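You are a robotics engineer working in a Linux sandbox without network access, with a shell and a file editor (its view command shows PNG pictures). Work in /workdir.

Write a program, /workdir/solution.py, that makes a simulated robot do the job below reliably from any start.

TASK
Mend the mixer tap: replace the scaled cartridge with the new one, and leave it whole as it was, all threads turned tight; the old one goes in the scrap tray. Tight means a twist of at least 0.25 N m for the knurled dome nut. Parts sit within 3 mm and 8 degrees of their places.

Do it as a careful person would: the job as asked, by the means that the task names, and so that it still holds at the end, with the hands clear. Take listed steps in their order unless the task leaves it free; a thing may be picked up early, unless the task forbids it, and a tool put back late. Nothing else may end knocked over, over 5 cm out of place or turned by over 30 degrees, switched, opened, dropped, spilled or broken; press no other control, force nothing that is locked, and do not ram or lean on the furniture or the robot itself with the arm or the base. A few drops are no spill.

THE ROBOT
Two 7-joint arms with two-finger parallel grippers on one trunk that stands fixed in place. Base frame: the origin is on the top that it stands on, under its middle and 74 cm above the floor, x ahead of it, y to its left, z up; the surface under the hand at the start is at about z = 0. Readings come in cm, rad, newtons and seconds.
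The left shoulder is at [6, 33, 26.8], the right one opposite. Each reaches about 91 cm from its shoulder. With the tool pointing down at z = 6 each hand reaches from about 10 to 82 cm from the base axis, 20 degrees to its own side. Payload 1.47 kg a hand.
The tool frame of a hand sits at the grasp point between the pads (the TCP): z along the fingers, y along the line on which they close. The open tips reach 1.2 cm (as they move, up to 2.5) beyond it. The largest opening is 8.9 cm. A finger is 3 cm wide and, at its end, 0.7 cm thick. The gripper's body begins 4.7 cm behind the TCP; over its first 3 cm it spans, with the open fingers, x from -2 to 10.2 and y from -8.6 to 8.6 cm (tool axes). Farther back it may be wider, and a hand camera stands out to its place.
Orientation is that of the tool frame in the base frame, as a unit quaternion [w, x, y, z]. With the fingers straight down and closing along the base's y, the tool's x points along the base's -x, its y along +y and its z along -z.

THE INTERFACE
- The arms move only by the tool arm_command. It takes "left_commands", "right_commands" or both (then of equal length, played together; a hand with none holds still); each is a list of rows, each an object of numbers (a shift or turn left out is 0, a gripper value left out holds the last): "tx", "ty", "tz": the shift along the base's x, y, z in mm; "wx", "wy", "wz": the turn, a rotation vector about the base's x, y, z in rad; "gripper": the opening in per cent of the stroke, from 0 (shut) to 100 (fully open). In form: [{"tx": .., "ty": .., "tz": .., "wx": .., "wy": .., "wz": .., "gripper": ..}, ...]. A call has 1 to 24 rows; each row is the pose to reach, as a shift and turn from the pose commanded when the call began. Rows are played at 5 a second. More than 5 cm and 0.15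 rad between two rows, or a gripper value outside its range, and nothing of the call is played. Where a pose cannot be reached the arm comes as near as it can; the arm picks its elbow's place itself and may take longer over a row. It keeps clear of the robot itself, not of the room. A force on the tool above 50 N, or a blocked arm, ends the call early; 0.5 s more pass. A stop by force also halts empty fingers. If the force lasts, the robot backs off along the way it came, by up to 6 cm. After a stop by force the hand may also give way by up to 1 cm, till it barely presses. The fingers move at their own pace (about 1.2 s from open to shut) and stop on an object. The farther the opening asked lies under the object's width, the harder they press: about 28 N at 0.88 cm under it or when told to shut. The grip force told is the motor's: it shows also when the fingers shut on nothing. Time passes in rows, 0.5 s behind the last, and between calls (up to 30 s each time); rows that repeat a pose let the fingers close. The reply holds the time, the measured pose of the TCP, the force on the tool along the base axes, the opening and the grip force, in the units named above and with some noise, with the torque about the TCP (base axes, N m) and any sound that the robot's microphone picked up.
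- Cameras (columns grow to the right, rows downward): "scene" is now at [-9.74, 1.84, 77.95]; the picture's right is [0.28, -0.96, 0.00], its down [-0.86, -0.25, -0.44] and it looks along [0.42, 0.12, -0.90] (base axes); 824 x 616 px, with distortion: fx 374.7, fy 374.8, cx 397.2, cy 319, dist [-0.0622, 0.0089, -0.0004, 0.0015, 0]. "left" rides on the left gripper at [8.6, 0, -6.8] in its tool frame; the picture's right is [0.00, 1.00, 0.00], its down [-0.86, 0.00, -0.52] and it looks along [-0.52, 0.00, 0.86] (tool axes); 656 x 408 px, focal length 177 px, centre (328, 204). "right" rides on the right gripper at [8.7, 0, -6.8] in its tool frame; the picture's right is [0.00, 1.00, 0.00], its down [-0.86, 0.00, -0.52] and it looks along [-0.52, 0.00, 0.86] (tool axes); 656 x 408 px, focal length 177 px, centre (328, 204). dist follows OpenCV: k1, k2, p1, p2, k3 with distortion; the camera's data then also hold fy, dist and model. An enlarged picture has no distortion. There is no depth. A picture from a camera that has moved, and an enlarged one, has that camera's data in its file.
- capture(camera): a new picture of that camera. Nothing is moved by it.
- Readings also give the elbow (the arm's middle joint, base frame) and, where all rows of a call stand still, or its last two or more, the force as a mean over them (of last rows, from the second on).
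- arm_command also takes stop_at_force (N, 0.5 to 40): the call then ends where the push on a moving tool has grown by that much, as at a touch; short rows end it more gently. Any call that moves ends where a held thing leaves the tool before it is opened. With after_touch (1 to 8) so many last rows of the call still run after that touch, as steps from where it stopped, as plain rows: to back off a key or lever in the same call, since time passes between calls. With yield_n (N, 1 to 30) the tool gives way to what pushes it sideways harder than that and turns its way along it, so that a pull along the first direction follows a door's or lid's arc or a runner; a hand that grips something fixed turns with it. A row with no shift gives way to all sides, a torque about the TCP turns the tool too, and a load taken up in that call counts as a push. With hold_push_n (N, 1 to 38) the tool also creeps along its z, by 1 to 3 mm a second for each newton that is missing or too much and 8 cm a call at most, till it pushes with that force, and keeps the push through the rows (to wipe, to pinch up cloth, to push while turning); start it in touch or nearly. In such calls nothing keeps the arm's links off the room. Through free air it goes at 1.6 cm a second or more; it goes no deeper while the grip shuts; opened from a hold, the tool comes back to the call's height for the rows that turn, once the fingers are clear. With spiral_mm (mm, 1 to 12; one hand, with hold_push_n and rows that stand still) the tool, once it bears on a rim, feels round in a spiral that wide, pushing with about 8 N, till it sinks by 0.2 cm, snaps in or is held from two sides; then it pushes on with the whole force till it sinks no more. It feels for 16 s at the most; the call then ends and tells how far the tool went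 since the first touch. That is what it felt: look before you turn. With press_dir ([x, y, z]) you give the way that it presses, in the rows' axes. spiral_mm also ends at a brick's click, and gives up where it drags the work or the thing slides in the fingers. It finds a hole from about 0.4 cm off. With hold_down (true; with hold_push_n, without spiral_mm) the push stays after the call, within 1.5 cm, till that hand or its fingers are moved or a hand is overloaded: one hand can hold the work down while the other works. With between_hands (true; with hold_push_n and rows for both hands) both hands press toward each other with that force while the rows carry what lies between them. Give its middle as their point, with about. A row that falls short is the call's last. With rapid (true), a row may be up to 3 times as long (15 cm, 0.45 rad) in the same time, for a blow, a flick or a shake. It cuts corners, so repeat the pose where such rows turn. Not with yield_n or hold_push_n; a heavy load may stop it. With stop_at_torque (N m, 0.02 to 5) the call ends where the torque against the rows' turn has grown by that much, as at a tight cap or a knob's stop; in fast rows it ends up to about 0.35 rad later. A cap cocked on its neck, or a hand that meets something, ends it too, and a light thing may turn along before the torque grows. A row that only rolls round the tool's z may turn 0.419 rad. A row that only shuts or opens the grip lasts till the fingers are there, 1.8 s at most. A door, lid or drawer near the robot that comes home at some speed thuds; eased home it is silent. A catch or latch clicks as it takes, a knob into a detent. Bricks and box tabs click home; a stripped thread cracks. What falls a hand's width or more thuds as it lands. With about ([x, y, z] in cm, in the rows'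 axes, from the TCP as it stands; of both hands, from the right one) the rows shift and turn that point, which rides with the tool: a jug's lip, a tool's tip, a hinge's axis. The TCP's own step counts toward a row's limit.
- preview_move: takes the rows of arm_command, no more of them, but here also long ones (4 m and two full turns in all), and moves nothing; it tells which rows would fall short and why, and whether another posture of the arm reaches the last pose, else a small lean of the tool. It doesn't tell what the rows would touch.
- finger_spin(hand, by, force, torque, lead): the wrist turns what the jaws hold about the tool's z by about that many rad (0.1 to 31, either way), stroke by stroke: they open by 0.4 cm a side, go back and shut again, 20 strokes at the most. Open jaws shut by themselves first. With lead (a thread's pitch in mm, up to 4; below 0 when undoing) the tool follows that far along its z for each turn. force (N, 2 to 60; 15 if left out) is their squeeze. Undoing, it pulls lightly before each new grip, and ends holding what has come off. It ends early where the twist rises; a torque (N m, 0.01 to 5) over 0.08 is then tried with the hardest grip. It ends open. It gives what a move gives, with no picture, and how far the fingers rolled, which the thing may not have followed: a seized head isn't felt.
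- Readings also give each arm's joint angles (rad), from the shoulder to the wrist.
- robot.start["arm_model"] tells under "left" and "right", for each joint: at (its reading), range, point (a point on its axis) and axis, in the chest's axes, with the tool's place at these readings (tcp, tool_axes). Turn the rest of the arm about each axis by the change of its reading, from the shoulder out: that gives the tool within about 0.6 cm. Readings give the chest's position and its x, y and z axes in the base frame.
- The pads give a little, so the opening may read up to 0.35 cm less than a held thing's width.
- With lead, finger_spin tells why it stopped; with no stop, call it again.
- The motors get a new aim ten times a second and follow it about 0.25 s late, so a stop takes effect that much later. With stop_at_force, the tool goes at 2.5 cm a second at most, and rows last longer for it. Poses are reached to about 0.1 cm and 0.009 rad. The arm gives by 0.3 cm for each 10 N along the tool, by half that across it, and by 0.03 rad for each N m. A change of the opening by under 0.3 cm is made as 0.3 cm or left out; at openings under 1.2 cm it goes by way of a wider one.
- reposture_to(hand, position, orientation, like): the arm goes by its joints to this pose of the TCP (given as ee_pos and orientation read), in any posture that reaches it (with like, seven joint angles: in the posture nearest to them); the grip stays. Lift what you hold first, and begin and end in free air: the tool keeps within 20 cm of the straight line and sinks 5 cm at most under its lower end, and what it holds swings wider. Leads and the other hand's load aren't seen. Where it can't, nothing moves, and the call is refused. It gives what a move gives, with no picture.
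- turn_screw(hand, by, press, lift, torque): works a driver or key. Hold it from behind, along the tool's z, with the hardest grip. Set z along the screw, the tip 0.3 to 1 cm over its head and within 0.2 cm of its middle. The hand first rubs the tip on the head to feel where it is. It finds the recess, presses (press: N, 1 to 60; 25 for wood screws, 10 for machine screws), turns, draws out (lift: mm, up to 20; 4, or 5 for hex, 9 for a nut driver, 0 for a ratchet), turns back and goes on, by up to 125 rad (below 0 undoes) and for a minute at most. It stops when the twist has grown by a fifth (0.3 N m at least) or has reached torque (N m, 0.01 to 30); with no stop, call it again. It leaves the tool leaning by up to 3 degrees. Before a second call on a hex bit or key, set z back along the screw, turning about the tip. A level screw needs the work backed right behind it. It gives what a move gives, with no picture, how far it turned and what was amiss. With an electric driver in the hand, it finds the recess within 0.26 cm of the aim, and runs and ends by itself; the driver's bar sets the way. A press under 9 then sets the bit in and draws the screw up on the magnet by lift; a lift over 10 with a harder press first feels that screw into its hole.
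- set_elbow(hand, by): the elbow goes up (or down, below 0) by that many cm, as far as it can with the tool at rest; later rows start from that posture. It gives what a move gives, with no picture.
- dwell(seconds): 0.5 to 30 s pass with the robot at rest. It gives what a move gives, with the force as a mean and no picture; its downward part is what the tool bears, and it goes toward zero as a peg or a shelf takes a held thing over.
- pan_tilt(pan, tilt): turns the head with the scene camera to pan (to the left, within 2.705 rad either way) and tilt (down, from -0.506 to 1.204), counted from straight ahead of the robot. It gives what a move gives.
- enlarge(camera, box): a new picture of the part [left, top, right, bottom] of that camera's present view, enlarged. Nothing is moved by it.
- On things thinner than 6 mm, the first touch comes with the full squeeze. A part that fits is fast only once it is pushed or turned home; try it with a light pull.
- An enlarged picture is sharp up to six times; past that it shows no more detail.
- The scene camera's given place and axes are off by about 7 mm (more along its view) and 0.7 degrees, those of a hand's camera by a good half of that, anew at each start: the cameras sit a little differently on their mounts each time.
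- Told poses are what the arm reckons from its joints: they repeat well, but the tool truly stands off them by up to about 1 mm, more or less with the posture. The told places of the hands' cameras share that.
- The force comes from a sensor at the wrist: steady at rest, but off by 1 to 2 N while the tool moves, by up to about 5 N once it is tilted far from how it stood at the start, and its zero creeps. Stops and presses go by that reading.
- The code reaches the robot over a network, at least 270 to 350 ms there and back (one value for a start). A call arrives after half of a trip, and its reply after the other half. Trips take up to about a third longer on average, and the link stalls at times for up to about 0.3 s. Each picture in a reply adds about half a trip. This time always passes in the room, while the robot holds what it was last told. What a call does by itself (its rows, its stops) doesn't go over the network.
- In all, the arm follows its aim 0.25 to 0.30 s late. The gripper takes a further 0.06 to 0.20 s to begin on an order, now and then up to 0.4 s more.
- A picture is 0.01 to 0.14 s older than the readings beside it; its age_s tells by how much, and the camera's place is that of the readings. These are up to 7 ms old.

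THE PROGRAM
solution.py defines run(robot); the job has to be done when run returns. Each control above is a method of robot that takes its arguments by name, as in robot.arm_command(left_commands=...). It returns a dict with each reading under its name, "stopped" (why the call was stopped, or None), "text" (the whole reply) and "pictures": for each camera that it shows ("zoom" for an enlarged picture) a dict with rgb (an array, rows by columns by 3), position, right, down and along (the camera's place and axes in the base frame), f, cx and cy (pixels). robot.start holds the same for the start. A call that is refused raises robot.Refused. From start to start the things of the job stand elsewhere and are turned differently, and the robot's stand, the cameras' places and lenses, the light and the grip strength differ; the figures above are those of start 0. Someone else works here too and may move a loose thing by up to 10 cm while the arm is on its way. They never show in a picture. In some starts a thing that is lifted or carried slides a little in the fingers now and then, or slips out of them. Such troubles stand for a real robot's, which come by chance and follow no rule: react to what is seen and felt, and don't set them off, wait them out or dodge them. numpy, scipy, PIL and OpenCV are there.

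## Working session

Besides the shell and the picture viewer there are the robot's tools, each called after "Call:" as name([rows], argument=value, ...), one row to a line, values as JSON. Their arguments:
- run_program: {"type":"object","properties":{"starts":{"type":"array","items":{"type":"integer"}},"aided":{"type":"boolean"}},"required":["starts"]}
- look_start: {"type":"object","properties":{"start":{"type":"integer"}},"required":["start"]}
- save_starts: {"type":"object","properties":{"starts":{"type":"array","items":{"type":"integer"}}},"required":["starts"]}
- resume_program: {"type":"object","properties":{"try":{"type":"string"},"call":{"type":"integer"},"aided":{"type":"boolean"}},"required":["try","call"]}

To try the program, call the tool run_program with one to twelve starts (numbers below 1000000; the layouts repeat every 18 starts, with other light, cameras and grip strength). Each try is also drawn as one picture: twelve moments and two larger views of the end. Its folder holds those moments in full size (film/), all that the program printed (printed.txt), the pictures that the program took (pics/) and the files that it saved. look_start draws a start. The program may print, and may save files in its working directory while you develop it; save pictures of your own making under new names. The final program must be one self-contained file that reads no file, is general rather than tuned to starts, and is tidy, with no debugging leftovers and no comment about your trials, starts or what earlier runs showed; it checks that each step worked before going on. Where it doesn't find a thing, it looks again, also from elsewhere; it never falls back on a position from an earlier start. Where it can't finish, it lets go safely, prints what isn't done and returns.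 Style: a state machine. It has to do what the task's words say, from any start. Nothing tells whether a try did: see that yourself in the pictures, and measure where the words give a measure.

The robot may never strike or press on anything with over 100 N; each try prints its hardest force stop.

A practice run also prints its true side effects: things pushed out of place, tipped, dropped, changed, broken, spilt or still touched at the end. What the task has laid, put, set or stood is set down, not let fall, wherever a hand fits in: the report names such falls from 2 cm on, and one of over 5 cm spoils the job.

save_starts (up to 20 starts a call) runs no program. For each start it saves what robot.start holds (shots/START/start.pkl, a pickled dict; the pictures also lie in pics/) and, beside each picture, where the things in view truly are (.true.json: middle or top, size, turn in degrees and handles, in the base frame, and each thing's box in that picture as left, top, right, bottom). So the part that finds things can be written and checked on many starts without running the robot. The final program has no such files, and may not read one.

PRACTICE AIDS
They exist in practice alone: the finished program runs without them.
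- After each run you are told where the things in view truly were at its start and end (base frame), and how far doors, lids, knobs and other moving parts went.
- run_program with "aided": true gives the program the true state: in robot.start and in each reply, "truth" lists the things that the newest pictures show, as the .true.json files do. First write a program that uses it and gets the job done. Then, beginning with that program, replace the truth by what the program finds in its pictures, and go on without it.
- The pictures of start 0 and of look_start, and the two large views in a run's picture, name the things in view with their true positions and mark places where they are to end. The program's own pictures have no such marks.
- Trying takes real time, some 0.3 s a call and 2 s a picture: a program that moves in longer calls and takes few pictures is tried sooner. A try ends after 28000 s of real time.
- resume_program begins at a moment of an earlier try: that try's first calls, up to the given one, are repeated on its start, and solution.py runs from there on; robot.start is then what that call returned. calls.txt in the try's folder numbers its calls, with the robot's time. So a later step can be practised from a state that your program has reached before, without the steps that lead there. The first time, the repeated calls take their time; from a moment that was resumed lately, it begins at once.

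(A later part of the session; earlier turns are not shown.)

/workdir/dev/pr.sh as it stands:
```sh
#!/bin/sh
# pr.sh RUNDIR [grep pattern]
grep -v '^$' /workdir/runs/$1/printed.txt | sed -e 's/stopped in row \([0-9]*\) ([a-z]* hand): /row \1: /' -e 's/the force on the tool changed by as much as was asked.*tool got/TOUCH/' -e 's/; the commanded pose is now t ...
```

```bash
cd /workdir; for s in 9 12 13; do echo "=== $s"; dev/pr.sh 034_start$s 'DROP|took|park|RECOV|Setback|shoved|lowered|look_round' | sed -n '/DROP/,$p' | cut -c1-150 | head -75; done
```

```text
=== 9
[129 t222] DROP nut [ 1.77  1.92 15.69] -> [18.85 19.95  1.3 ] (180, [0.0, 2.6], -52)
[155 t266]  right took nut lean 30 roll 2.6 w 5.28 square False
[156 t268]   park nut stance 90
[167 t289]   lowered nut to [ 60.14 -28.27   2.61] left 0.11
[206 t343]   look_round nut near [ 59.5 -27.    2. ] merit 0.64 at [ 59.83 -28.38   2.7 ] yaw 4 tilt 92 | err [ 0.03 -0.29  0.93] -0deg truetilt 90 BA
[212 t359]  right took nut lean 18 roll 1.4 w 5.28 square False
[213 t361]   park nut stance 15
[222 t374]   lowered nut to [ 60.04 -27.33   0.68] left 0.07
[234 t394]  right took nut lean 0 roll -0.1 w 5.28 square True
[235 t395] RECOVERED nut
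[244 t410] DROP nut [-0.18 -0.48 18.27] -> [ 0.15  0.03 11.5 ] (0, [10.2, 12.8], 96)
[265 t439]  right took nut lean 0 roll -0.1 w 5.28 square True
[266 t441] Setback the dome nut does not come off
[276 t453]  right took nut lean 0 roll -0.1 w 5.28 square True
[277 t455] Setback the dome nut does not come off
[288 t468]  right took nut lean 0 roll -0.1 w 5.28 square True
[289 t470] Setback the dome nut does not come off
[299 t483]  right took nut lean 0 roll -0.1 w 5.28 square True
[300 t484] Setback the dome nut does not come off
=== 12
[126 t224] DROP nut [ 0.05  4.99 16.47] -> [-0.46 20.02  2.4 ] (139, [-0.8, 5.5], 109)
[164 t276]   look_round nut near [22.49 14.59  1.26] merit 0.68 at [21.8  14.87  3.49] yaw -6 tilt 140 | err [-0.16 -0.06  1.01] -0deg truetilt 139 BA
[220 t390]  right shoved nut: True
[262 t450]   look_round nut near [23.18 14.69  1.32] merit 0.76 at [21.85 14.9   3.3 ] yaw -6 tilt 149 | err [-0.17 -0.03  0.91] 0deg truetilt 146 BAD
[270 t474]  right took nut lean 17 roll -1.8 w 5.25 square False
[271 t476]   park nut stance 90
[286 t507]   lowered nut to [ 46.41 -42.21   2.61] left 0.18
[306 t542]  right took nut lean 30 roll 0.1 w 5.28 square False
[307 t544]   park nut stance 90
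[317 t566]   lowered nut to [ 46.41 -42.21   2.62] left 0.10
[356 t620]   look_round nut near [ 44.5 -40.    2. ] merit 0.66 at [ 46.   -42.35   2.62] yaw 17 tilt 91 | err [ 0.13 -0.2   0.08] -0deg truetilt 90
[363 t638]  right took nut lean 31 roll 1.7 w 5.28 square False
[364 t640]   park nut stance 0
[373 t654]   lowered nut to [ 46. -33.   0.] left 0.18
[386 t676]  right took nut lean 0 roll -0.0 w 5.28 square True
[387 t678] RECOVERED nut
[398 t695] DROP nut [-2.58  2.83 17.75] -> None None
[452 t771]  left took nut lean 7 roll -2.0 w 5.28 square False
[453 t772]   park nut stance 180
[464 t799]   lowered nut to [34.   13.    2.56] left 0.01
[485 t841]  right took nut lean 30 roll 0.9 w 5.2 square False
[486 t842]   park nut stance 90
[496 t867]   lowered nut to [ 46.41 -42.21   2.61] left 0.13
[534 t921]   look_round nut near [ 45. -40.   2.] merit 0.68 at [ 46.41 -42.19   2.7 ] yaw 17 tilt 91 | err [ 0.14 -0.13  0.84] -0deg truetilt 90 BAD
[541 t940]  right took nut lean 31 roll 1.8 w 5.28 square False
[542 t941]   park nut stance 0
[551 t958]   lowered nut to [ 46. -33.   0.] left 0.17
[563 t978]  right took nut lean 0 roll 0.0 w 5.25 square True
[564 t980] RECOVERED nut
[574 t997] DROP nut [-2.13 -3.32 15.96] -> [-11.25 -12.88   1.3 ] (0, [0.0, 2.6], 63)
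[599 t1035]  right took nut lean 23 roll 0.1 w 5.28 square False
[600 t1036]   park nut stance 0
[610 t1053]   lowered nut to [ 38. -33.   0.] left 0.03
[621 t1069]  right took nut lean 0 roll 0.0 w 5.28 square True
[622 t1070] RECOVERED nut
[622 t1070]   park nut stance 0
[630 t1080]   lowered nut to [ 38. -33.   0.] left 0.10
[641 t1097]  right took old lean 0 roll 0.5 w 1.0 square True
[652 t1113] DROP old [ 0.41  4.28 13.07] -> [0.95 8.22 3.3 ] (0, [0.0, 6.5], -22)
[680 t1153]  right took old lean 0 roll 0.1 w 1.0 square True
[681 t1155] RECOVERED old
[689 t1166] DROP old [-2.59 -1.85 13.35] -> [-4.65 -3.98  2.9 ] (90, [0.3, 5.6], -45)
[720 t1215]  right shoved old: False
[727 t1228]  left shoved old: False
[734 t1242] Setback the scaled cartridge lies where no hand can get at it
[748 t1264]  right shoved old: False
[755 t1277]  left shoved old: False
[762 t1290] Setback the scaled cartridge lies where no hand can get at it
[776 t1314]  right shoved old: False
[783 t1327]  left shoved old: False
[790 t1341] Setback the scaled cartridge lies where no hand can get at it
[804 t1363]  right shoved old: False
[811 t1376]  left shoved old: False
[818 t1390] Setback the scaled cartridge lies where no hand can get at it
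=== 13
[127 t217] DROP nut [-0.84  0.44 16.15] -> [-9.61  7.3   1.31] (180, [0.0, 2.6], 130)
[152 t256]  right took nut lean 52 roll -1.9 w 5.28 square False
[153 t257]   park nut stance 90
[167 t285]   lowered nut to [ 53.28 -30.94   2.61] left 0.00
[187 t313]  right took nut lean 30 roll -0.0 w 5.25 square False
[188 t314]   park nut stance 90
[198 t333]   lowered nut to [ 56.2  -26.26   2.62] left -0.05
[210 t358]  right took nut lean 29 roll -2.5 w 5.28 square False
[211 t359]   park nut stance 90
[222 t384]   lowered nut to [ 56.2  -26.26   2.61] left 0.16
[241 t414]  right took nut lean 30 roll -0.0 w 5.28 square False
[242 t416]   park nut stance 90
[252 t435]   lowered nut to [ 56.2  -26.26   2.61] left 0.09
[271 t465]  right took nut lean 30 roll 0.0 w 5.28 square False
[272 t466]   park nut stance 90
[282 t485]   lowered nut to [ 56.2  -26.26   2.61] left 0.11
[301 t515]  right took nut lean 30 roll 0.0 w 5.28 square False
[302 t516]   park nut stance 90
[312 t535]   lowered nut to [ 56.2  -26.26   2.61] left 0.12
[315 t538] Setback the dome nut cannot be got into the right grip
[325 t559]  right took nut lean 29 roll -1.8 w 5.28 square False
[326 t560]   park nut stance 90
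[337 t582]   lowered nut to [ 56.2  -26.26   2.61] left 0.18
[356 t612]  right took nut lean 30 roll -0.2 w 5.25 square False
[357 t614]   park nut stance 90
[367 t633]   lowered nut to [ 56.2  -26.26   2.62] left 0.10
[407 t684]   look_round nut near [ 55.5 -24.5   2. ] merit 0.64 at [ 56.7  -26.11   2.75] yaw 9 tilt 90 | err [ 0.06 -0.06  1.12] 0deg truetilt 90 BAD
[414 t701]  right took nut lean 19 roll 1.4 w 5.28 square False
[415 t703]   park nut stance 15
[424 t715]   lowered nut to [ 52.01 -31.33   0.68] left 0.05
[436 t734]  right took nut lean 0 roll -0.0 w 5.28 square True
[437 t735] RECOVERED nut
[448 t753] DROP nut [-0.58  5.25 18.51] -> None None
[472 t790]  right took nut lean 8 roll 1.8 w 5.28 square False
[473 t791]   park nut stance 180
[483 t816]   lowered nut to [ 52.   -31.     2.56] left -0.05
[493 t830]  right took nut lean 30 roll -0.0 w 5.28 square False
[494 t832]   park nut stance 90
[504 t851]   lowered nut to [ 56.2  -26.26   2.61] left 0.13
[515 t873]  right took nut lean 29 roll -1.1 w 5.28 square False
[516 t874]   park nut stance 90
[526 t895]   lowered nut to [ 56.2  -26.26   2.61] left 0.10
[546 t926]  right took nut lean 30 roll 0.0 w 5.28 square False
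[547 t927]   park nut stance 90
[557 t946]   lowered nut to [ 56.2  -26.26   2.61] left 0.11
[568 t966]  right took nut lean 30 roll -0.2 w 5.28 square False
[569 t968]   park nut stance 90
[579 t986]   lowered nut to [ 56.2  -26.26   2.62] left -0.02
[599 t1017]  right took nut lean 30 roll 0.2 w 5.28 square False
[600 t1018]   park nut stance 90
[610 t1036]   lowered nut to [ 56.2  -26.26   2.61] left 0.11
[649 t1088]   look_round nut near [ 56. -25.   2.] merit 0.67 at [ 56.61 -26.17   2.69] yaw 9 tilt 90 | err [ 0.17 -0.12  0.27] 0deg truetilt 90
[649 t1088] Setback the dome nut cannot be got into the right grip
[658 t1107]  right took nut lean 18 roll 1.4 w 5.28 square False
[659 t1108]   park nut stance 15
[668 t1120]   lowered nut to [ 52.01 -31.33   0.68] left -0.03
[680 t1139]  right took nut lean 0 roll -0.0 w 5.28 square True
[681 t1140] RECOVERED nut
[691 t1157] DROP nut [ 1.39  1.95 17.71] -> [ 0.69 20.2   1.31] (180, [0.0, 2.6], 129)
[712 t1189]  right took nut lean 30 roll -0.4 w 5.2 square False
[713 t1191]   park nut stance 90
[725 t1213]   lowered nut to [ 56.2  -26.26   2.61] left 0.07
[764 t1264]   look_round nut near [ 55.5 -25.    2. ] merit 0.66 at [ 56.27 -26.25   2.72] yaw 9 tilt 91 | err [ 0.13 -0.1   0.9 ] 0deg truetilt 90 BA
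[771 t1281]  right took nut lean 18 roll 1.4 w 5.28 square False
[772 t1282]   park nut stance 15
[781 t1295]   lowered nut to [ 52.01 -31.33   0.68] left -0.01
[792 t1313]  right took nut lean 1 roll -0.0 w 5.28 square True
[793 t1314] RECOVERED nut
[793 t1314]   park nut stance 0
[802 t1326]   lowered nut to [ 38. -11.   0.] left 0.06
[813 t1343]  right took old lean 0 roll 1.3 w 1.0 square True
[824 t1358] DROP old [ 1.98 -1.97 12.98] -> [ 9.86 -2.82  1.71] (90, [-0.9, 4.4], 133)
[851 t1394]  right took old lean 13 roll 0.5 w 3.48 square False
[852 t1396]   park old stance 87
[861 t1413]   lowered old to [ 62.46 -20.9    1.72] left -0.36
```

```bash
cd /workdir; dev/pr.sh 034_start13 | sed -n '/152 t256/,/437 t735/p' | grep -v TOUCH | cut -c1-170 | head -110
```

```text
[152 t256]  right took nut lean 52 roll -1.9 w 5.28 square False
[153 t257]   park nut stance 90
[164 t279]   load nut seen True at [ 53.36 -30.96  10.14] yaw -88 tilt 90 | err [0.12 0.   0.91] -0deg truetilt 90 BAD
[167 t285]   lowered nut to [ 53.28 -30.94   2.61] left 0.00
[170 t288]   examine nut right merit 0.09 at [ 49.95 -31.01   0.66] yaw -60 tilt 6 | err [ 3.04 -0.3   0.39] 0deg truetilt 180 BAD
[174 t288]   examine nut scene merit 0.40 at [ 48.96 -31.91   2.56] yaw -30 tilt 180 | err [ 1.96 -1.21  0.  ] 0deg truetilt 180 BAD
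[175 t288]   examine nut scene merit 0.45 at [ 48.97 -31.92   2.56] yaw -0 tilt 180 | err [ 1.97 -1.23  0.  ] 0deg truetilt 180 BAD
[176 t288]   examine nut right merit 0.04 at [ 43.79 -33.93   2.62] yaw -171 tilt 90 | err [-3.35 -2.08 -0.01] -0deg truetilt 180 BAD
[177 t288]   examine nut left merit 0.02 at [-17.41  -0.93   2.62] yaw -156 tilt 90 | err [-64.76  30.77   0.  ] -0deg truetilt 180 BAD
[177 t288]   seek nut merit 0.45
[181 t301]   examine nut right merit 0.81 at [ 47.06 -30.67   2.6 ] yaw -0 tilt 180 | err [0.06 0.03 0.03] -0deg truetilt 180
[187 t313]  right took nut lean 30 roll -0.0 w 5.25 square False
[188 t314]   park nut stance 90
[195 t328]   load nut seen True at [ 56.17 -26.15  10.04] yaw -31 tilt 90 | err [ 0.03 -0.1   0.72] 0deg truetilt 90 BAD
[198 t333]   lowered nut to [ 56.2  -26.26   2.62] left -0.05
[201 t336]   examine nut right merit 0.85 at [ 56.3  -19.93   2.71] yaw 105 tilt 179
[210 t358]  right took nut lean 29 roll -2.5 w 5.28 square False
[211 t359]   park nut stance 90
[219 t378]   load nut seen True at [ 56.22 -26.15  10.32] yaw 8 tilt 91 | err [ 0.08 -0.1   1.18] 0deg truetilt 91 BAD
[222 t384]   lowered nut to [ 56.2  -26.26   2.61] left 0.16
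[225 t387]   examine nut right merit 0.01 at [ 55.54 -23.09   2.62] yaw -94 tilt 90 | err [ 0.76 -3.46  0.  ] 0deg truetilt 180 BAD
[229 t387]   examine nut right merit 0.80 at [ 56.07 -19.72   2.58] yaw 90 tilt 180 | err [ 0.07 -0.02  0.02] -0deg truetilt 180
[229 t387]   seek nut merit 0.80
[235 t403]   examine nut right merit 0.71 at [ 56.06 -19.7    2.57] yaw 90 tilt 180 | err [0.07 0.   0.01] -0deg truetilt 180
[241 t414]  right took nut lean 30 roll -0.0 w 5.28 square False
[242 t416]   park nut stance 90
[249 t429]   load nut seen True at [ 56.25 -26.28  10.14] yaw -171 tilt 90 | err [ 0.11 -0.12  1.02] -0deg truetilt 90 BAD
[252 t435]   lowered nut to [ 56.2  -26.26   2.61] left 0.09
[255 t438]   examine nut right merit 0.02 at [ 55.48 -22.79   2.62] yaw 84 tilt 90
[259 t438]   examine nut right merit 0.83 at [ 55.87 -20.09   2.6 ] yaw -0 tilt 180
[259 t438]   seek nut merit 0.83
[265 t453]   examine nut right merit 0.77 at [ 55.89 -20.07   2.57] yaw -0 tilt 180
[271 t465]  right took nut lean 30 roll 0.0 w 5.28 square False
[272 t466]   park nut stance 90
[279 t479]   load nut seen True at [ 56.2  -26.25  10.16] yaw 9 tilt 90 | err [ 0.07 -0.1   1.05] -0deg truetilt 90 BAD
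[282 t485]   lowered nut to [ 56.2  -26.26   2.61] left 0.11
[285 t488]   examine nut right merit 0.02 at [ 56.85 -22.46   2.62] yaw 108 tilt 90
[289 t488]   examine nut right merit 0.81 at [ 55.91 -19.89   2.61] yaw -0 tilt 180
[289 t488]   seek nut merit 0.81
[295 t503]   examine nut right merit 0.70 at [ 55.92 -19.9    2.57] yaw -0 tilt 180
[301 t515]  right took nut lean 30 roll 0.0 w 5.28 square False
[302 t516]   park nut stance 90
[309 t529]   load nut seen True at [ 56.23 -26.24  10.09] yaw 9 tilt 90 | err [ 0.09 -0.08  1.08] 0deg truetilt 90 BAD
[312 t535]   lowered nut to [ 56.2  -26.26   2.61] left 0.12
[315 t538]   examine nut right merit 0.78 at [ 56.06 -19.93   2.72] yaw 90 tilt 179 | err [ 0.05 -0.15  0.14] -0deg truetilt 180
[315 t538] Setback the dome nut cannot be got into the right grip
[315 t538] == take_stock cpu 67
[325 t559]  right took nut lean 29 roll -1.8 w 5.28 square False
[326 t560]   park nut stance 90
[334 t577]   load nut seen True at [ 56.24 -26.16  10.21] yaw 6 tilt 91 | err [ 0.1  -0.11  1.07] -0deg truetilt 91 BAD
[337 t582]   lowered nut to [ 56.2  -26.26   2.61] left 0.18
[340 t585]   examine nut right merit 0.15 at [ 54.58 -20.91   0.03] yaw 90 tilt 0
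[344 t585]   examine nut right merit 0.88 at [ 54.43 -20.08   2.59] yaw -0 tilt 180
[344 t585]   seek nut merit 0.88
[350 t600]   examine nut right merit 0.72 at [ 54.42 -20.05   2.57] yaw -0 tilt 180
[356 t612]  right took nut lean 30 roll -0.2 w 5.25 square False
[357 t614]   park nut stance 90
[364 t627]   load nut seen True at [ 56.18 -26.25  10.17] yaw -29 tilt 90 | err [ 0.04 -0.1   0.95] 0deg truetilt 90 BAD
[367 t633]   lowered nut to [ 56.2  -26.26   2.62] left 0.10
[370 t636]   examine nut right merit 0.13 at [ 56.55 -23.93   2.62] yaw -170 tilt 90 | err [ 0.2  -0.17  1.01] -0deg truetilt 90 BAD
[374 t636]   examine nut right merit 0.12 at [ 56.36 -24.6    2.56] yaw 15 tilt 180 | err [-0.14  0.3   1.  ] 0deg truetilt 90 BAD
[375 t636]   examine nut right merit 0.06 at [24.21 -8.24  3.62] yaw -36 tilt 90 | err [-32.86  15.81   1.99] -0deg truetilt 90 BAD
[376 t636]   examine nut right merit 0.02 at [ 23.31 -14.99   2.52] yaw 0 tilt 180 | err [-33.19   9.91   0.95] -0deg truetilt 90 BAD
[377 t636]   examine nut scene merit 0.04 at [ 59.16 -28.63   2.61] yaw -173 tilt 90 | err [ 2.55 -2.56  0.99] 0deg truetilt 90 BAD
[377 t636]   seek nut merit 0.12
[387 t654]   examine nut right merit 0.03 at [ 44.44 -50.19   2.55] yaw 45 tilt 180 | err [-12.06 -25.29   0.99] -0deg truetilt 90 BAD
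[388 t654]   examine nut right merit 0.11 at [ 56.36 -23.7    2.77] yaw 10 tilt 94 | err [-0.02  0.05  1.03] 0deg truetilt 90 BAD
[389 t654]   examine nut right merit 0.11 at [ 56.39 -23.7    2.77] yaw 8 tilt 94 | err [0.01 0.04 1.03] 0deg truetilt 90 BAD
[390 t654]   examine nut scene merit 0.04 at [ 59.33 -28.48   2.6 ] yaw -172 tilt 90 | err [ 2.72 -2.4   0.98] -0deg truetilt 90 BAD
[390 t654]   seek nut merit 0.11
[406 t684]   swarm nut n3 merit 0.64 [0.43 0.51 0.71] at [ 56.7  -26.11   2.75] yaw 9 tilt 90 | err [ 0.06 -0.06  1.12] 0deg truetilt 90 BAD
[407 t684]   examine nut right merit 0.05 at [ 56.96 -25.25  -0.  ] yaw 60 tilt 0 | err [ 0.46 -0.35  1.  ] -0deg truetilt 90 BAD
[407 t684]   look_round nut near [ 55.5 -24.5   2. ] merit 0.64 at [ 56.7  -26.11   2.75] yaw 9 tilt 90 | err [ 0.06 -0.06  1.12] 0deg truetilt 90 BAD
[414 t701]  right took nut lean 19 roll 1.4 w 5.28 square False
[415 t703]   park nut stance 15
[421 t709]   load nut seen True at [ 52.03 -31.23   8.15] yaw 61 tilt 15 | err [ 0.12 -0.11  0.38] 0deg truetilt 15 BAD
[424 t715]   lowered nut to [ 52.01 -31.33   0.68] left 0.05
[427 t718]   examine nut right merit 0.86 at [ 52.04 -31.21   0.12] yaw 60 tilt 0 | err [0.04 0.08 0.11] -0deg truetilt 0
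[433 t727]   examine nut right merit 0.85 at [ 52.1  -31.23   0.08] yaw 60 tilt 0 | err [0.11 0.06 0.06] -0deg truetilt 0
[436 t734]  right took nut lean 0 roll -0.0 w 5.28 square True
[437 t735] RECOVERED nut
```

```bash
cd /workdir; dev/pr.sh 034_start4 | sed -n '/DROP/,$p' | grep -v 'examine lever.*BAD' | cut -c1-200 | head -40; echo; dev/pr.sh 034_start13 | sed -n '/907 t1493/,$p' | grep -v 'examine old' | cut -c1-200 | head -40
```

```text
[65 t103] DROP lever [-0.01 -1.99 17.96] -> [-18.76 -14.9    1.7 ] (0, [0.0, 3.4], -9)
[65 t103] == take_stock cpu 20
[70 t109]   examine leaflet left merit 0.65 at [51.41 10.64  0.  ] yaw -129 tilt 1 | err [ 0.81 -0.19 -0.19] -0deg truetilt 0
[76 t109]   seek lever merit 0.81
[81 t128]   examine lever left merit 0.64 at [13.03 27.09  0.01] yaw -54 tilt 0 | err [ 0.09 -0.13  0.01] 0deg truetilt 0
[114 t176]   calibrated right 8 tap [33.99 22.61  0.  ] -45.2 [33.9, 22.6, 10.9] -54.0 [0.26 0.44 0.51] [ 0.35 -0.48  0.07]
[133 t225]  left shoved lever: True
[139 t225]   seek lever merit 0.82
[144 t243]   examine lever left merit 0.55 at [13.04 27.08  0.02] yaw -54 tilt 0 | err [ 0.1  -0.13  0.01] 0deg truetilt 0
[158 t263]   swarm lever n3 merit 0.72 [0.83 0.89 0.8 ] at [12.92 27.36  0.14] yaw -55 tilt 8 | err [-0.01 -0.02 -0.13] -1deg truetilt 0
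[159 t263]   examine lever left merit 0.60 at [12.91 27.2   0.03] yaw -54 tilt 4 | err [ 0.01 -0.09 -0.1 ] -0deg truetilt 0
[159 t263]   look_round lever near [10.36 25.69  1.71] merit 0.82 at [12.91 27.2   0.03] yaw -54 tilt 4 | err [ 0.01 -0.09 -0.1 ] -0deg truetilt 0
[182 t323]  left shoved lever: True
[188 t323]   seek lever merit 0.84
[193 t344]   examine lever left merit 0.65 at [13.02 27.1   0.01] yaw -54 tilt 0 | err [ 0.07 -0.11  0.01] 0deg truetilt 0
[216 t400]  left shoved lever: True
[223 t400]   seek lever merit 0.71
[228 t422]   examine lever left merit 0.58 at [13.02 27.11  0.02] yaw -54 tilt 0 | err [ 0.08 -0.1   0.01] 0deg truetilt 0
[241 t441]   swarm lever n3 merit 0.73 [0.83 0.89 0.81] at [12.96 27.28  0.12] yaw -55 tilt 7 | err [ 0.01 -0.05 -0.12] -1deg truetilt 0
[242 t441]   examine lever left merit 0.56 at [12.92 27.19  0.01] yaw -54 tilt 4 | err [ 0.02 -0.1  -0.12] -0deg truetilt 0
[242 t441]   look_round lever near [10.39 25.7   1.68] merit 0.83 at [12.92 27.19  0.01] yaw -54 tilt 4 | err [ 0.02 -0.1  -0.12] -0deg truetilt 0
[265 t501]  left shoved lever: True
[272 t501]   seek lever merit 0.73
[277 t522]   examine lever left merit 0.59 at [13.04 27.1   0.01] yaw -54 tilt 0 | err [ 0.09 -0.11  0.01] 0deg truetilt 0
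[300 t576]  left shoved lever: True
[307 t576]   seek lever merit 0.80
[312 t596]   examine lever left merit 0.54 at [13.04 27.09  0.01] yaw -54 tilt 0 | err [ 0.1  -0.13  0.01] 0deg truetilt 0
[325 t615]   swarm lever n3 merit 0.73 [0.83 0.89 0.81] at [12.93 27.34  0.1 ] yaw -55 tilt 8 | err [-0.01 -0.01 -0.15] -1deg truetilt 0
[326 t615]   examine lever left merit 0.46 at [12.98 27.06 -0.  ] yaw -54 tilt 0 | err [ 0.01 -0.12 -0.  ] -0deg truetilt 0
[326 t615]   look_round lever near [10.36 25.69  1.71] merit 0.83 at [12.98 27.06 -0.  ] yaw -54 tilt 0 | err [ 0.01 -0.12 -0.  ] -0deg truetilt 0
[350 t674]  left shoved lever: True
[357 t674]   seek lever merit 0.19
[367 t697]   examine lever left merit 0.60 at [13.   27.05  0.04] yaw -54 tilt 0 | err [ 0.06 -0.17  0.03] 0deg truetilt 0
[368 t697]   examine lever left merit 0.63 at [13.02 27.06  0.05] yaw -54 tilt 0 | err [ 0.07 -0.16  0.04] 0deg truetilt 0
[369 t697]   examine lever right merit 0.62 at [13.15 27.47  0.02] yaw -53 tilt 0 | err [0.22 0.22 0.02] 1deg truetilt 0
[370 t697]   examine lever right merit 0.62 at [13.14 27.45  0.03] yaw -53 tilt 0 | err [0.21 0.21 0.02] 1deg truetilt 0
[370 t697]   seek lever merit 0.63
[375 t712]   examine lever left merit 0.59 at [13.05 27.1   0.02] yaw -54 tilt 0 | err [ 0.1  -0.11  0.01] 0deg truetilt 0
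[375 t712] Setback the lever cannot be got into the right grip
[375 t712] == take_stock cpu 178

[907 t1493] DROP old [ 0.78 -3.24 14.16] -> [ 14.71 -10.97   1.71] (90, [-0.9, 4.4], -128)
[907 t1493] == take_stock cpu 190
[913 t1501]   examine leaflet right merit 0.87 at [38.33  7.64  0.1 ] yaw -30 tilt 1 | err [ 0.27 -0.06 -0.13] 0deg truetilt 0
[919 t1501]   seek old merit 0.40
[956 t1558]   calibrated left 8 tap [19.8  -8.48 -0.  ] 45.0 [38.0, -11.0, 1.3] -72.0 [-0.27  0.67 -0.35] [ 0.08 -0.17 -0.19]
[970 t1589]  right shoved old: True
[977 t1589]   seek old merit 0.66
[1004 t1646]  right shoved old: True
[1011 t1646]   seek old merit 0.64
[1037 t1703]  right shoved old: True
[1044 t1703]   seek old merit 0.67
[1070 t1760]  right shoved old: True
[1077 t1760]   seek old merit 0.63
[1102 t1816]  right shoved old: True
[1109 t1816]   seek old merit 0.67
[1134 t1871]  right shoved old: True
[1141 t1871]   seek old merit 0.65
[1147 t1888] Setback the scaled cartridge cannot be got into the right grip
[1147 t1888] == take_stock cpu 245
[1167 t1926]  right shoved old: True
[1172 t1926]   seek old merit 0.72
[1198 t1980]  right shoved old: True
[1205 t1980]   seek old merit 0.63
[1230 t2036]  right shoved old: True
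[1237 t2036]   seek old merit 0.64
[1262 t2090]  right shoved old: True
[1269 t2090]   seek old merit 0.69
CRASH RuntimeError('dev time cap') (2301, 'after_call')
[1271 t2103] END cpu 271
.                                                                                                                                                                                                       
```

View /workdir/runs/034_start4/film.png

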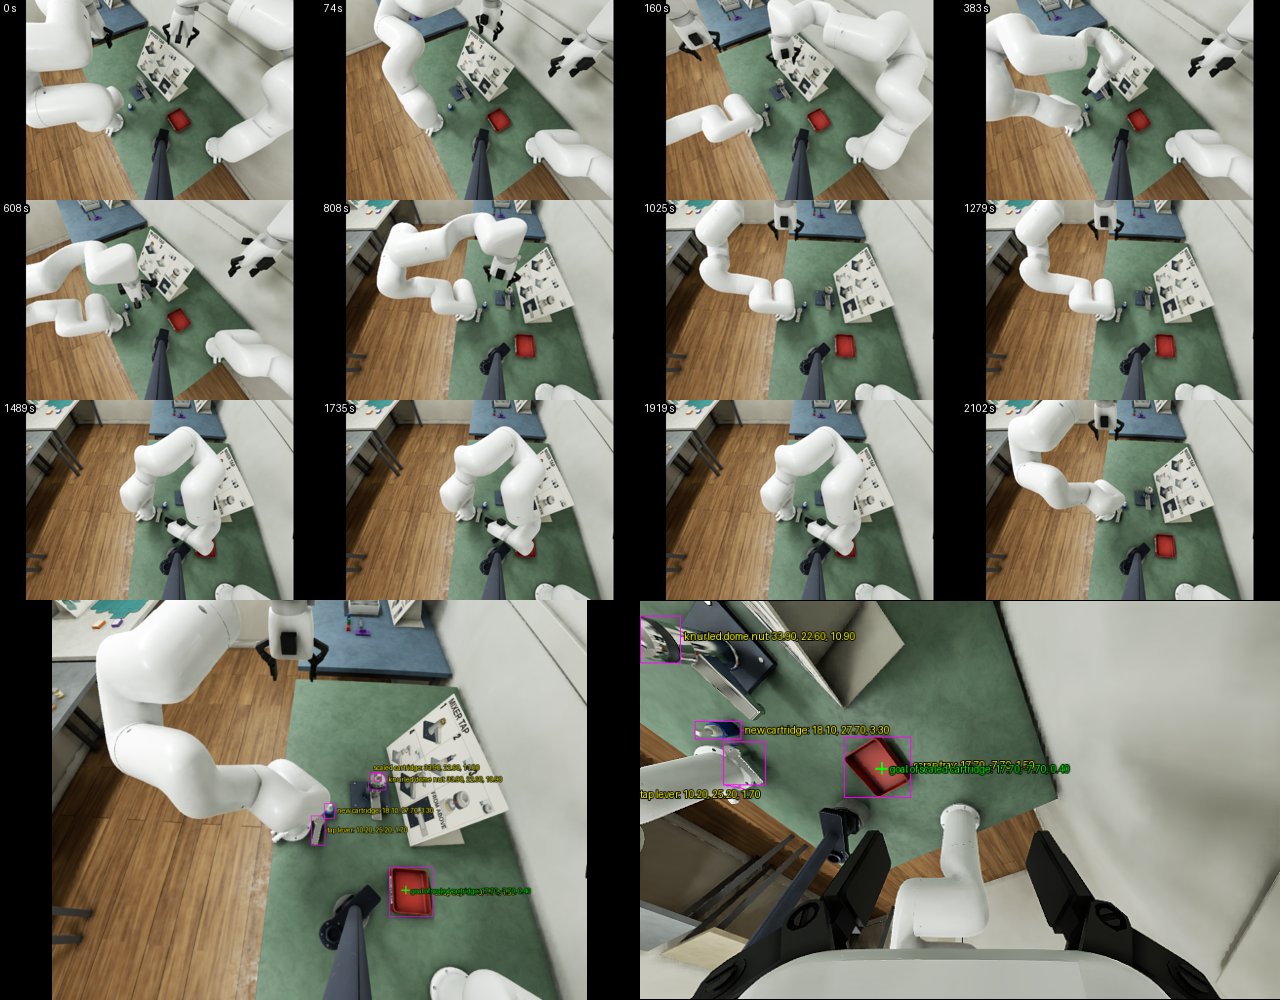

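```bash
cd /workdir/dev; python a1.py 034_start4 120 134 2>&1 | cut -c1-130; python a1.py 034_start13 960 971 2>&1 | cut -c1-130; cat mc2.py; cat mc2.txt | tail -20
```

```text
120 arm_comma left 8 [27.43 42.29 31.82] lean 12 j [ 0.88 -1.17 -0.73  2.29 -0.48  1.91  0.58] gap 6.0 wall 47.9 mast 16.9 nat 6.0
121 reposture left 0 [27.44 42.41 31.79] lean 12 j [ 0.25 -0.79 -0.49  2.33 -0.19  1.71  0.1 ] gap 6.0 wall 50.6 mast 14.7 nat 6.0
122 reposture left 0 [27.46 42.29 31.8 ] lean 12 j [-0.5  -0.67  0.01  2.33  0.08  1.68 -0.31] gap 6.0 wall 52.0 mast 16.8 nat 6.0
123 arm_comma left 20 [18.47 23.34 23.96] lean 48 j [ 0.22 -0.41  0.55  2.43 -0.02  1.88 -0.87] gap 6.0 wall 38.9 mast 14.7 nat 6.
124 arm_comma left 4 [15.19 21.99 23.97] lean 55 j [ 0.36 -0.41  0.73  2.45 -0.06  1.92 -0.93] gap 6.0 wall 40.9 mast 13.8 nat 6.0
125 reposture left 0 [15.18 22.   24.02] lean 55 j [ 1.1  -0.3   0.03  2.44 -0.14  1.95 -0.7 ] gap 6.0 wall 40.3 mast 15.3 nat 6.0
126 arm_comma left 3 [12.69 21.65 23.98] lean 60 j [ 1.22 -0.28  0.17  2.47 -0.16  1.98 -0.73] gap 6.0 wall 43.7 mast 7.6 nat 6.0 
127 reposture left 0 [12.71 21.63 24.  ] lean 60 j [ 1.3  -0.27  0.08  2.47 -0.17  1.98 -0.71] gap 6.0 wall 43.5 mast 7.8 nat 6.0 
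128 arm_comma left 6 [12.71 21.68  8.02] lean 60 j [ 1.26  0.13  0.1   2.61 -0.19  1.46 -0.59] gap 6.0 wall 43.0 mast 5.4 nat 6.0 
129 reposture left 0 [12.7  21.68  8.06] lean 60 j [ 1.26  0.12  0.1   2.61 -0.19  1.46 -0.59] gap 6.0 wall 43.0 mast 5.4 nat 6.0 
130 arm_comma left 5 [12.74 25.49  5.81] lean 60 j [ 1.24  0.12  0.09  2.73 -0.23  1.33 -0.58] gap 6.0 wall 45.6 mast 6.6 nat 6.0 
131 arm_comma left 17 [10.27 21.17  5.76] lean 60 j [ 1.35  0.21  0.09  2.6  -0.13  1.39 -0.55] gap 6.0 wall 44.2 mast 2.9 nat 6.0
132 arm_comma left 3 [10.24 17.29  8.02] lean 60 j [ 1.35  0.22  0.1   2.46 -0.12  1.5  -0.56] gap 6.0 wall 41.4 mast 2.8 nat 6.0 
960 preview every row is in reach
961 arm_comma right 7 [ 35.76 -39.94  29.66] lean 12 j [ 1.01 -1.27 -0.72  2.47 -0.8   1.61  0.51] gap 6.0 wall 31.7 mast 17.7 nat
962 reposture right 0 [ 35.78 -39.96  29.64] lean 12 j [ 0.36 -0.88 -0.45  2.52 -0.36  1.25  0.06] gap 6.0 wall 35.3 mast 14.9 nat
963 reposture right 0 [ 35.77 -39.97  29.62] lean 12 j [-0.26 -0.78 -0.01  2.54  0.06  1.18 -0.34] gap 6.0 wall 37.3 mast 15.7 nat
964 arm_comma right 16 [ 42.34 -10.52  24.07] lean 43 j [ 0.75 -0.31 -0.46  2.46  0.78  0.88 -1.76] gap 6.0 wall 37.6 mast 16.2 na
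965 reposture right 0 [ 42.32 -10.53  24.02] lean 43 j [ 0.26 -0.27 -0.01  2.44  0.91  0.99 -1.86] gap 6.0 wall 37.6 mast 14.8 nat
966 arm_comma right 6 [ 42.36 -10.55   7.35] lean 43 j [ 0.3   0.13  0.    2.5   1.29  0.74 -2.38] gap 6.0 wall 33.5 mast 14.8 nat
967 arm_comma right 5 [42.31 -7.38  4.05] lean 43 j [ 0.34  0.26  0.05  2.44  1.44  0.68 -2.46] gap 6.0 wall 30.7 mast 14.9 nat 6.
968 arm_comma right 9 [39.87 -7.48  4.1 ] lean 43 j [ 0.35  0.21  0.07  2.52  1.49  0.66 -2.5 ] gap 6.0 wall 32.2 mast 14.9 nat 6.
969 arm_comma right 3 [ 39.82 -10.59   7.38] lean 43 j [ 0.3   0.07  0.02  2.58  1.33  0.72 -2.4 ] gap 6.0 wall 35.1 mast 14.8 nat
# for the no-grip poses of mc.py: do shoves lead to a grip?
from mc import *
def two(a):
    name,n,Ps=a; job,fake=setup(n); room=job.room; out=[]
    for k in ('lever','nut','old'): room.poses.pop(k)
    keep=dict(room.poses)
    for P in Ps:
        room.poses=dict(keep); room.poses[name]=P; log=[]; t0=time.time()
        for k in range(3):
            found=None
            for arm in (job.arm,room.other(job.arm)):
                o=room.other(arm); o.balls=lambda o=o:o.foot
                for way in room.slides(arm,name):
                    st=next(room.shoves(arm,name,way),None)
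                    if st is not None: found=(arm is job.arm,way,st); break
                del o.balls
                if found: break
            if not found: log.append('NONE'); break
            room.poses[name]=P2=shift(*found[1])@room.poses[name]
            P2[2,3]+=room.ground([carry(P2,SHAPES[name].middle)],name)[0,2]-carry(P2,SHAPES[name].corners)[:,2].min()
            log.append((found[0],round(np.linalg.norm(found[1]),1),round(np.degrees(lean_of(found[2])))))
            if has(room,job.arm,name) or has(room,room.other(job.arm),name): log.append('ok'); break
        print(name,n,carry(inverse(room.poses['tap']),carry(P,SHAPES[name].middle))[:2].round(1),log,f'{time.time()-t0:.0f}s',flush=True); out.append(log[-1]=='ok')
    return out
if __name__=='__main__':
    jobs=[]
    for name in sys.argv[1].split(','):
        R=[r for r in pickle.load(open(f'mc_{name}.pkl','rb')) if not(r[2] or r[3])]
        jobs+=[(name,n,[r[-1] for r in R if r[0]==n]) for n in sorted({r[0] for r in R})]
    with Pool(2) as p: R=sum(p.map(two,jobs,1),[])
    print(sum(R),len(R))
new 8 [ 0.5 -5.6] ['NONE'] 8s
new 8 [ 3.4 -4.9] ['NONE'] 7s
new 8 [  6.  -13.9] [(True, 10.0, 26), 'ok'] 0s
new 8 [-5.4 -6. ] [(True, 10.0, 52), 'ok'] 1s
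new 10 [ -2.5 -10.1] [(False, 2.5, 52), 'NONE'] 5s
new 10 [-8.3 -4. ] [(True, 10.0, 52), 'ok'] 1s
new 10 [ -5.9 -10.1] ['NONE'] 3s
new 10 [-3.7 -9.6] ['NONE'] 3s
new 12 [ -2.7 -11.2] [(True, 10.0, 52), 'ok'] 1s
new 11 [-0.7 -9.1] ['NONE'] 10s
new 13 [5.9 1.3] [(True, 10.0, 26), 'ok'] 1s
new 14 [-8.6 -3.9] [(True, 7.5, 52), 'ok'] 0s
new 14 [-6.4 -4.5] [(True, 7.5, 52), 'ok'] 2s
new 15 [-5.2 -7.9] ['NONE'] 2s
new 16 [-10.8  -3. ] [(True, 10.0, 0), 'ok'] 0s
new 16 [  1.3 -14.1] [(True, 7.5, 0), 'ok'] 0s
new 15 [ 3.1 -9.2] [(True, 7.5, 26), 'ok'] 2s
new 17 [ 1.9 -7.1] ['NONE'] 4s
new 17 [-8.2 -5.7] [(True, 5.0, 26), 'ok'] 1s
57 80
```

```bash
cd /workdir; dev/pr.sh 034_start6 | sed -n '/233 t390/,$p' | cut -c1-170 | head -50; dev/pr.sh 034_start2 | sed -n '/DROP/,/275 t451/p' | cut -c1-170
```

```text
[233 t390] DROP nut [-2.91  0.01 17.74] -> [  1.32 -32.58   1.3 ] (180, [0.0, 2.6], -125)
[233 t390] == take_stock cpu 37
[238 t397]   examine leaflet right merit 0.70 at [47.99  4.25  0.3 ] yaw -50 tilt 1 | err [-0.14  0.13  0.08] -0deg truetilt 0
[241 t397]   examine nut right merit 0.04 at [19.77 -8.45  9.37] yaw 45 tilt 0 | err [-24.03  22.05   9.37] 0deg truetilt 180 BAD
[242 t397]   examine nut right merit 0.75 at [ 43.61 -30.57   2.58] yaw -0 tilt 179 | err [-0.19 -0.08  0.01] -0deg truetilt 180
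[242 t397]   seek nut merit 0.75
[247 t409]   examine nut right merit 0.84 at [ 43.77 -30.42   2.72] yaw -0 tilt 178 | err [-0.05  0.05  0.11] 0deg truetilt 180
[253 t423]     right stopped: row 4: TOUCH p [44.8, -31.26, 5.43] F [-1.0, -0.2, 2.5] w 7.07
[255 t425] Setback the fingers missed the dome nut
[255 t425] == take_stock cpu 43
[262 t437]   examine leaflet right merit 0.74 at [48.07  4.23  0.41] yaw -50 tilt 1 | err [-0.07  0.09  0.22] -0deg truetilt 0
[265 t437]   examine nut right merit 0.82 at [ 43.64 -30.55   2.59] yaw -0 tilt 179 | err [-0.17 -0.06  0.02] -0deg truetilt 180
[265 t437]   seek nut merit 0.82
[270 t449]   examine nut right merit 0.84 at [ 43.77 -30.37   2.75] yaw -0 tilt 179 | err [-0.04  0.12  0.16] 0deg truetilt 180
[276 t462]     right stopped: row 5: TOUCH p [43.51, -29.97, 4.17] F [0.3, -0.3, 2.4] w 7.11
[278 t464] Setback the fingers missed the dome nut
[278 t464] == take_stock cpu 48
[285 t475]   examine leaflet right merit 0.77 at [48.08  4.27  0.44] yaw -50 tilt 1 | err [-0.06  0.12  0.25] -0deg truetilt 0
[288 t475]   examine nut right merit 0.75 at [ 43.65 -30.56   2.59] yaw -45 tilt 179 | err [-0.15 -0.07  0.02] 0deg truetilt 180
[288 t475]   seek nut merit 0.75
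[293 t487]   examine nut right merit 0.76 at [ 43.81 -30.46   2.58] yaw -45 tilt 180 | err [0.01 0.04 0.02] -0deg truetilt 180
[299 t499]     right stopped: row 5: TOUCH p [44.38, -31.37, 4.05] F [-0.2, 0.3, 0.0] w 7.07
[301 t501] Setback the fingers missed the dome nut
[301 t501] == take_stock cpu 53
[308 t512]   examine leaflet right merit 0.73 at [48.03  4.26  0.43] yaw -50 tilt 1 | err [-0.11  0.13  0.21] -0deg truetilt 0
[311 t512]   examine nut right merit 0.79 at [ 43.62 -30.53   2.59] yaw -0 tilt 179 | err [-0.18 -0.04  0.01] -0deg truetilt 180
[311 t512]   seek nut merit 0.79
[316 t524]   examine nut right merit 0.89 at [ 43.76 -30.41   2.74] yaw -0 tilt 178 | err [-0.05  0.07  0.14] 0deg truetilt 180
[322 t536]     right stopped: row 5: TOUCH p [44.88, -32.19, 4.14] F [-0.3, 0.5, 1.1] w 7.07
[324 t538] Setback the fingers missed the dome nut
[324 t538] FAILED nut
[324 t538] END cpu 57
.                                                                                                                                                                         
[153 t254] DROP old [ 0.24  0.23 14.3 ] -> [-11.97 -11.78   3.4 ] (45, [-0.6, 7.5], -51)
[153 t254] == take_stock cpu 20
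[159 t262]   examine leaflet right merit 0.86 at [49.85  3.42  0.05] yaw -103 tilt 0 | err [ 0.03  0.07 -0.05] -0deg truetilt 0
[163 t262]   examine old right merit 0.00 at [18.1  15.04  7.7 ] yaw -0 tilt 0 | err [11.9  11.74  8.3 ] 52deg truetilt 44 BAD
[164 t262]   examine old right merit 0.17 at [ -0.69 -29.42   1.72] yaw -20 tilt 90 | err [ -7.47 -35.57   0.49] 32deg truetilt 44 BAD
[165 t262]   examine old right merit 0.18 at [ -0.66 -29.45   1.71] yaw -20 tilt 90 | err [ -7.47 -35.6    0.48] 32deg truetilt 44 BAD
[166 t262]   examine old scene merit 0.16 at [ -1.55 -34.78   0.01] yaw -38 tilt 0 | err [ -7.75 -38.08   0.61] 14deg truetilt 44 BAD
[166 t262]   seek old merit 0.18
[174 t277]   examine old right merit 0.06 at [18.1  15.05  7.89] yaw 5 tilt 0 | err [11.9  11.75  8.49] 57deg truetilt 44 BAD
[175 t277]   examine old right merit 0.19 at [ -1.25 -29.48   1.69] yaw -14 tilt 90 | err [ -7.84 -35.78   0.46] 38deg truetilt 44 BAD
[176 t277]   examine old right merit 0.21 at [4.6  1.12 1.73] yaw 139 tilt 90 | err [ 0.1  -0.13  0.61] 11deg truetilt 44 BAD
[177 t277]   examine old scene merit 0.23 at [ -1.99 -32.92   1.74] yaw -145 tilt 90 | err [ -6.86 -38.47   0.6 ] 87deg truetilt 44 BAD
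[177 t277]   seek old merit 0.23
[178 t277]    preview: right hand would fall short: row 12, 13, 14, 15, 16, 17, 18, 19, 20, 21, 22, 23, 24 (row 12: the arm would meet the robot's body; short by 3.2 cm a
[179 t277]    preview: right hand would fall short: row 12, 13, 14, 15, 16, 17, 18, 19, 20, 21, 22, 23, 24 (row 12: the arm would meet the robot's body; short by 1.0 cm a
[180 t277]    preview: right hand would fall short: row 12, 13, 14, 15, 16, 17, 18, 19, 20, 21, 22, 23, 24 (row 12: the arm would meet the robot's body; short by 3.2 cm a
[181 t277]    preview: right hand would fall short: row 11, 12, 13, 14, 15, 16, 17, 18, 19, 20, 21, 22, 23, 24 (row 11: the arm would meet the robot's body; short by 2.3 
[182 t277]    preview: right hand would fall short: row 16, 17, 18, 19, 20, 21, 22, 23, 24 (row 16: the arm would meet the robot's body; short by 1.2 cm and 0.0 rad; anot
[183 t277]    preview: right hand would fall short: row 16, 17, 18, 19, 20, 21, 22, 23, 24 (row 16: the arm would meet the robot's body; short by 1.2 cm and 0.0 rad; anot
[184 t277]    preview: right hand would fall short: row 13, 14, 15, 16, 17, 18, 19, 20 (row 13: the arm would meet the robot's body; short by 0.5 cm and 0.0 rad; another 
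[198 t313]   swarm old n3 merit 0.27 [0.24 0.59 0.23] at [ -1.69 -30.89   3.17] yaw 31 tilt 102 | err [ -7.2  -36.85   1.44] 83deg truetilt 44 BAD
[199 t313]   examine old right merit 0.17 at [ -0.38 -30.54   1.73] yaw 8 tilt 90 | err [ -6.23 -36.96   0.6 ] 60deg truetilt 44 BAD
[199 t313]   look_round old near [ -3. -33.   2.] merit 0.27 at [ -1.69 -30.89   3.17] yaw 31 tilt 102 | err [ -7.2  -36.85   1.44] 83deg truetilt 44 BAD
[216 t346]   examine old right merit 0.18 at [18.14 14.94  6.46] yaw 50 tilt 2 | err [11.96 11.6   7.01] -78deg truetilt 44 BAD
[217 t346]   examine old right merit 0.18 at [8.03 3.28 0.  ] yaw 40 tilt 0 | err [ 1.83 -0.03  0.6 ] -88deg truetilt 44 BAD
[218 t346]   examine old right merit 0.16 at [ -1.28 -34.3    1.74] yaw 107 tilt 90 | err [ -6.81 -34.84   0.34] -21deg truetilt 44 BAD
[219 t346]   examine old right merit 0.15 at [-1.29 30.22  1.73] yaw -175 tilt 90 | err [-7.67 30.11  0.6 ] 57deg truetilt 44 BAD
[219 t346]   seek old merit 0.18
[234 t378]   swarm old n3 merit 0.56 [0.57 0.8  0.49] at [8.31 3.95 1.06] yaw -139 tilt 42 | err [0.45 0.35 0.5 ] -87deg truetilt 44 BAD
[235 t378]   examine old right merit 0.28 at [ 7.63  3.42 -0.  ] yaw -83 tilt 6 | err [1.32 0.33 0.42] -31deg truetilt 44 BAD
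[235 t378]   look_round old near [7.5 3.5 2. ] merit 0.56 at [8.31 3.95 1.06] yaw -139 tilt 42 | err [0.45 0.35 0.5 ] -87deg truetilt 44 BAD
[268 t434]   calibrated left 8 tap [18.05 15.   -0.  ] -0.3 [29.9, -1.0, 1.3] -30.0 [ 0.6   0.13 -0.59] [ 0.01 -0.2   0.46]
[275 t451]  right shoved old: False
```

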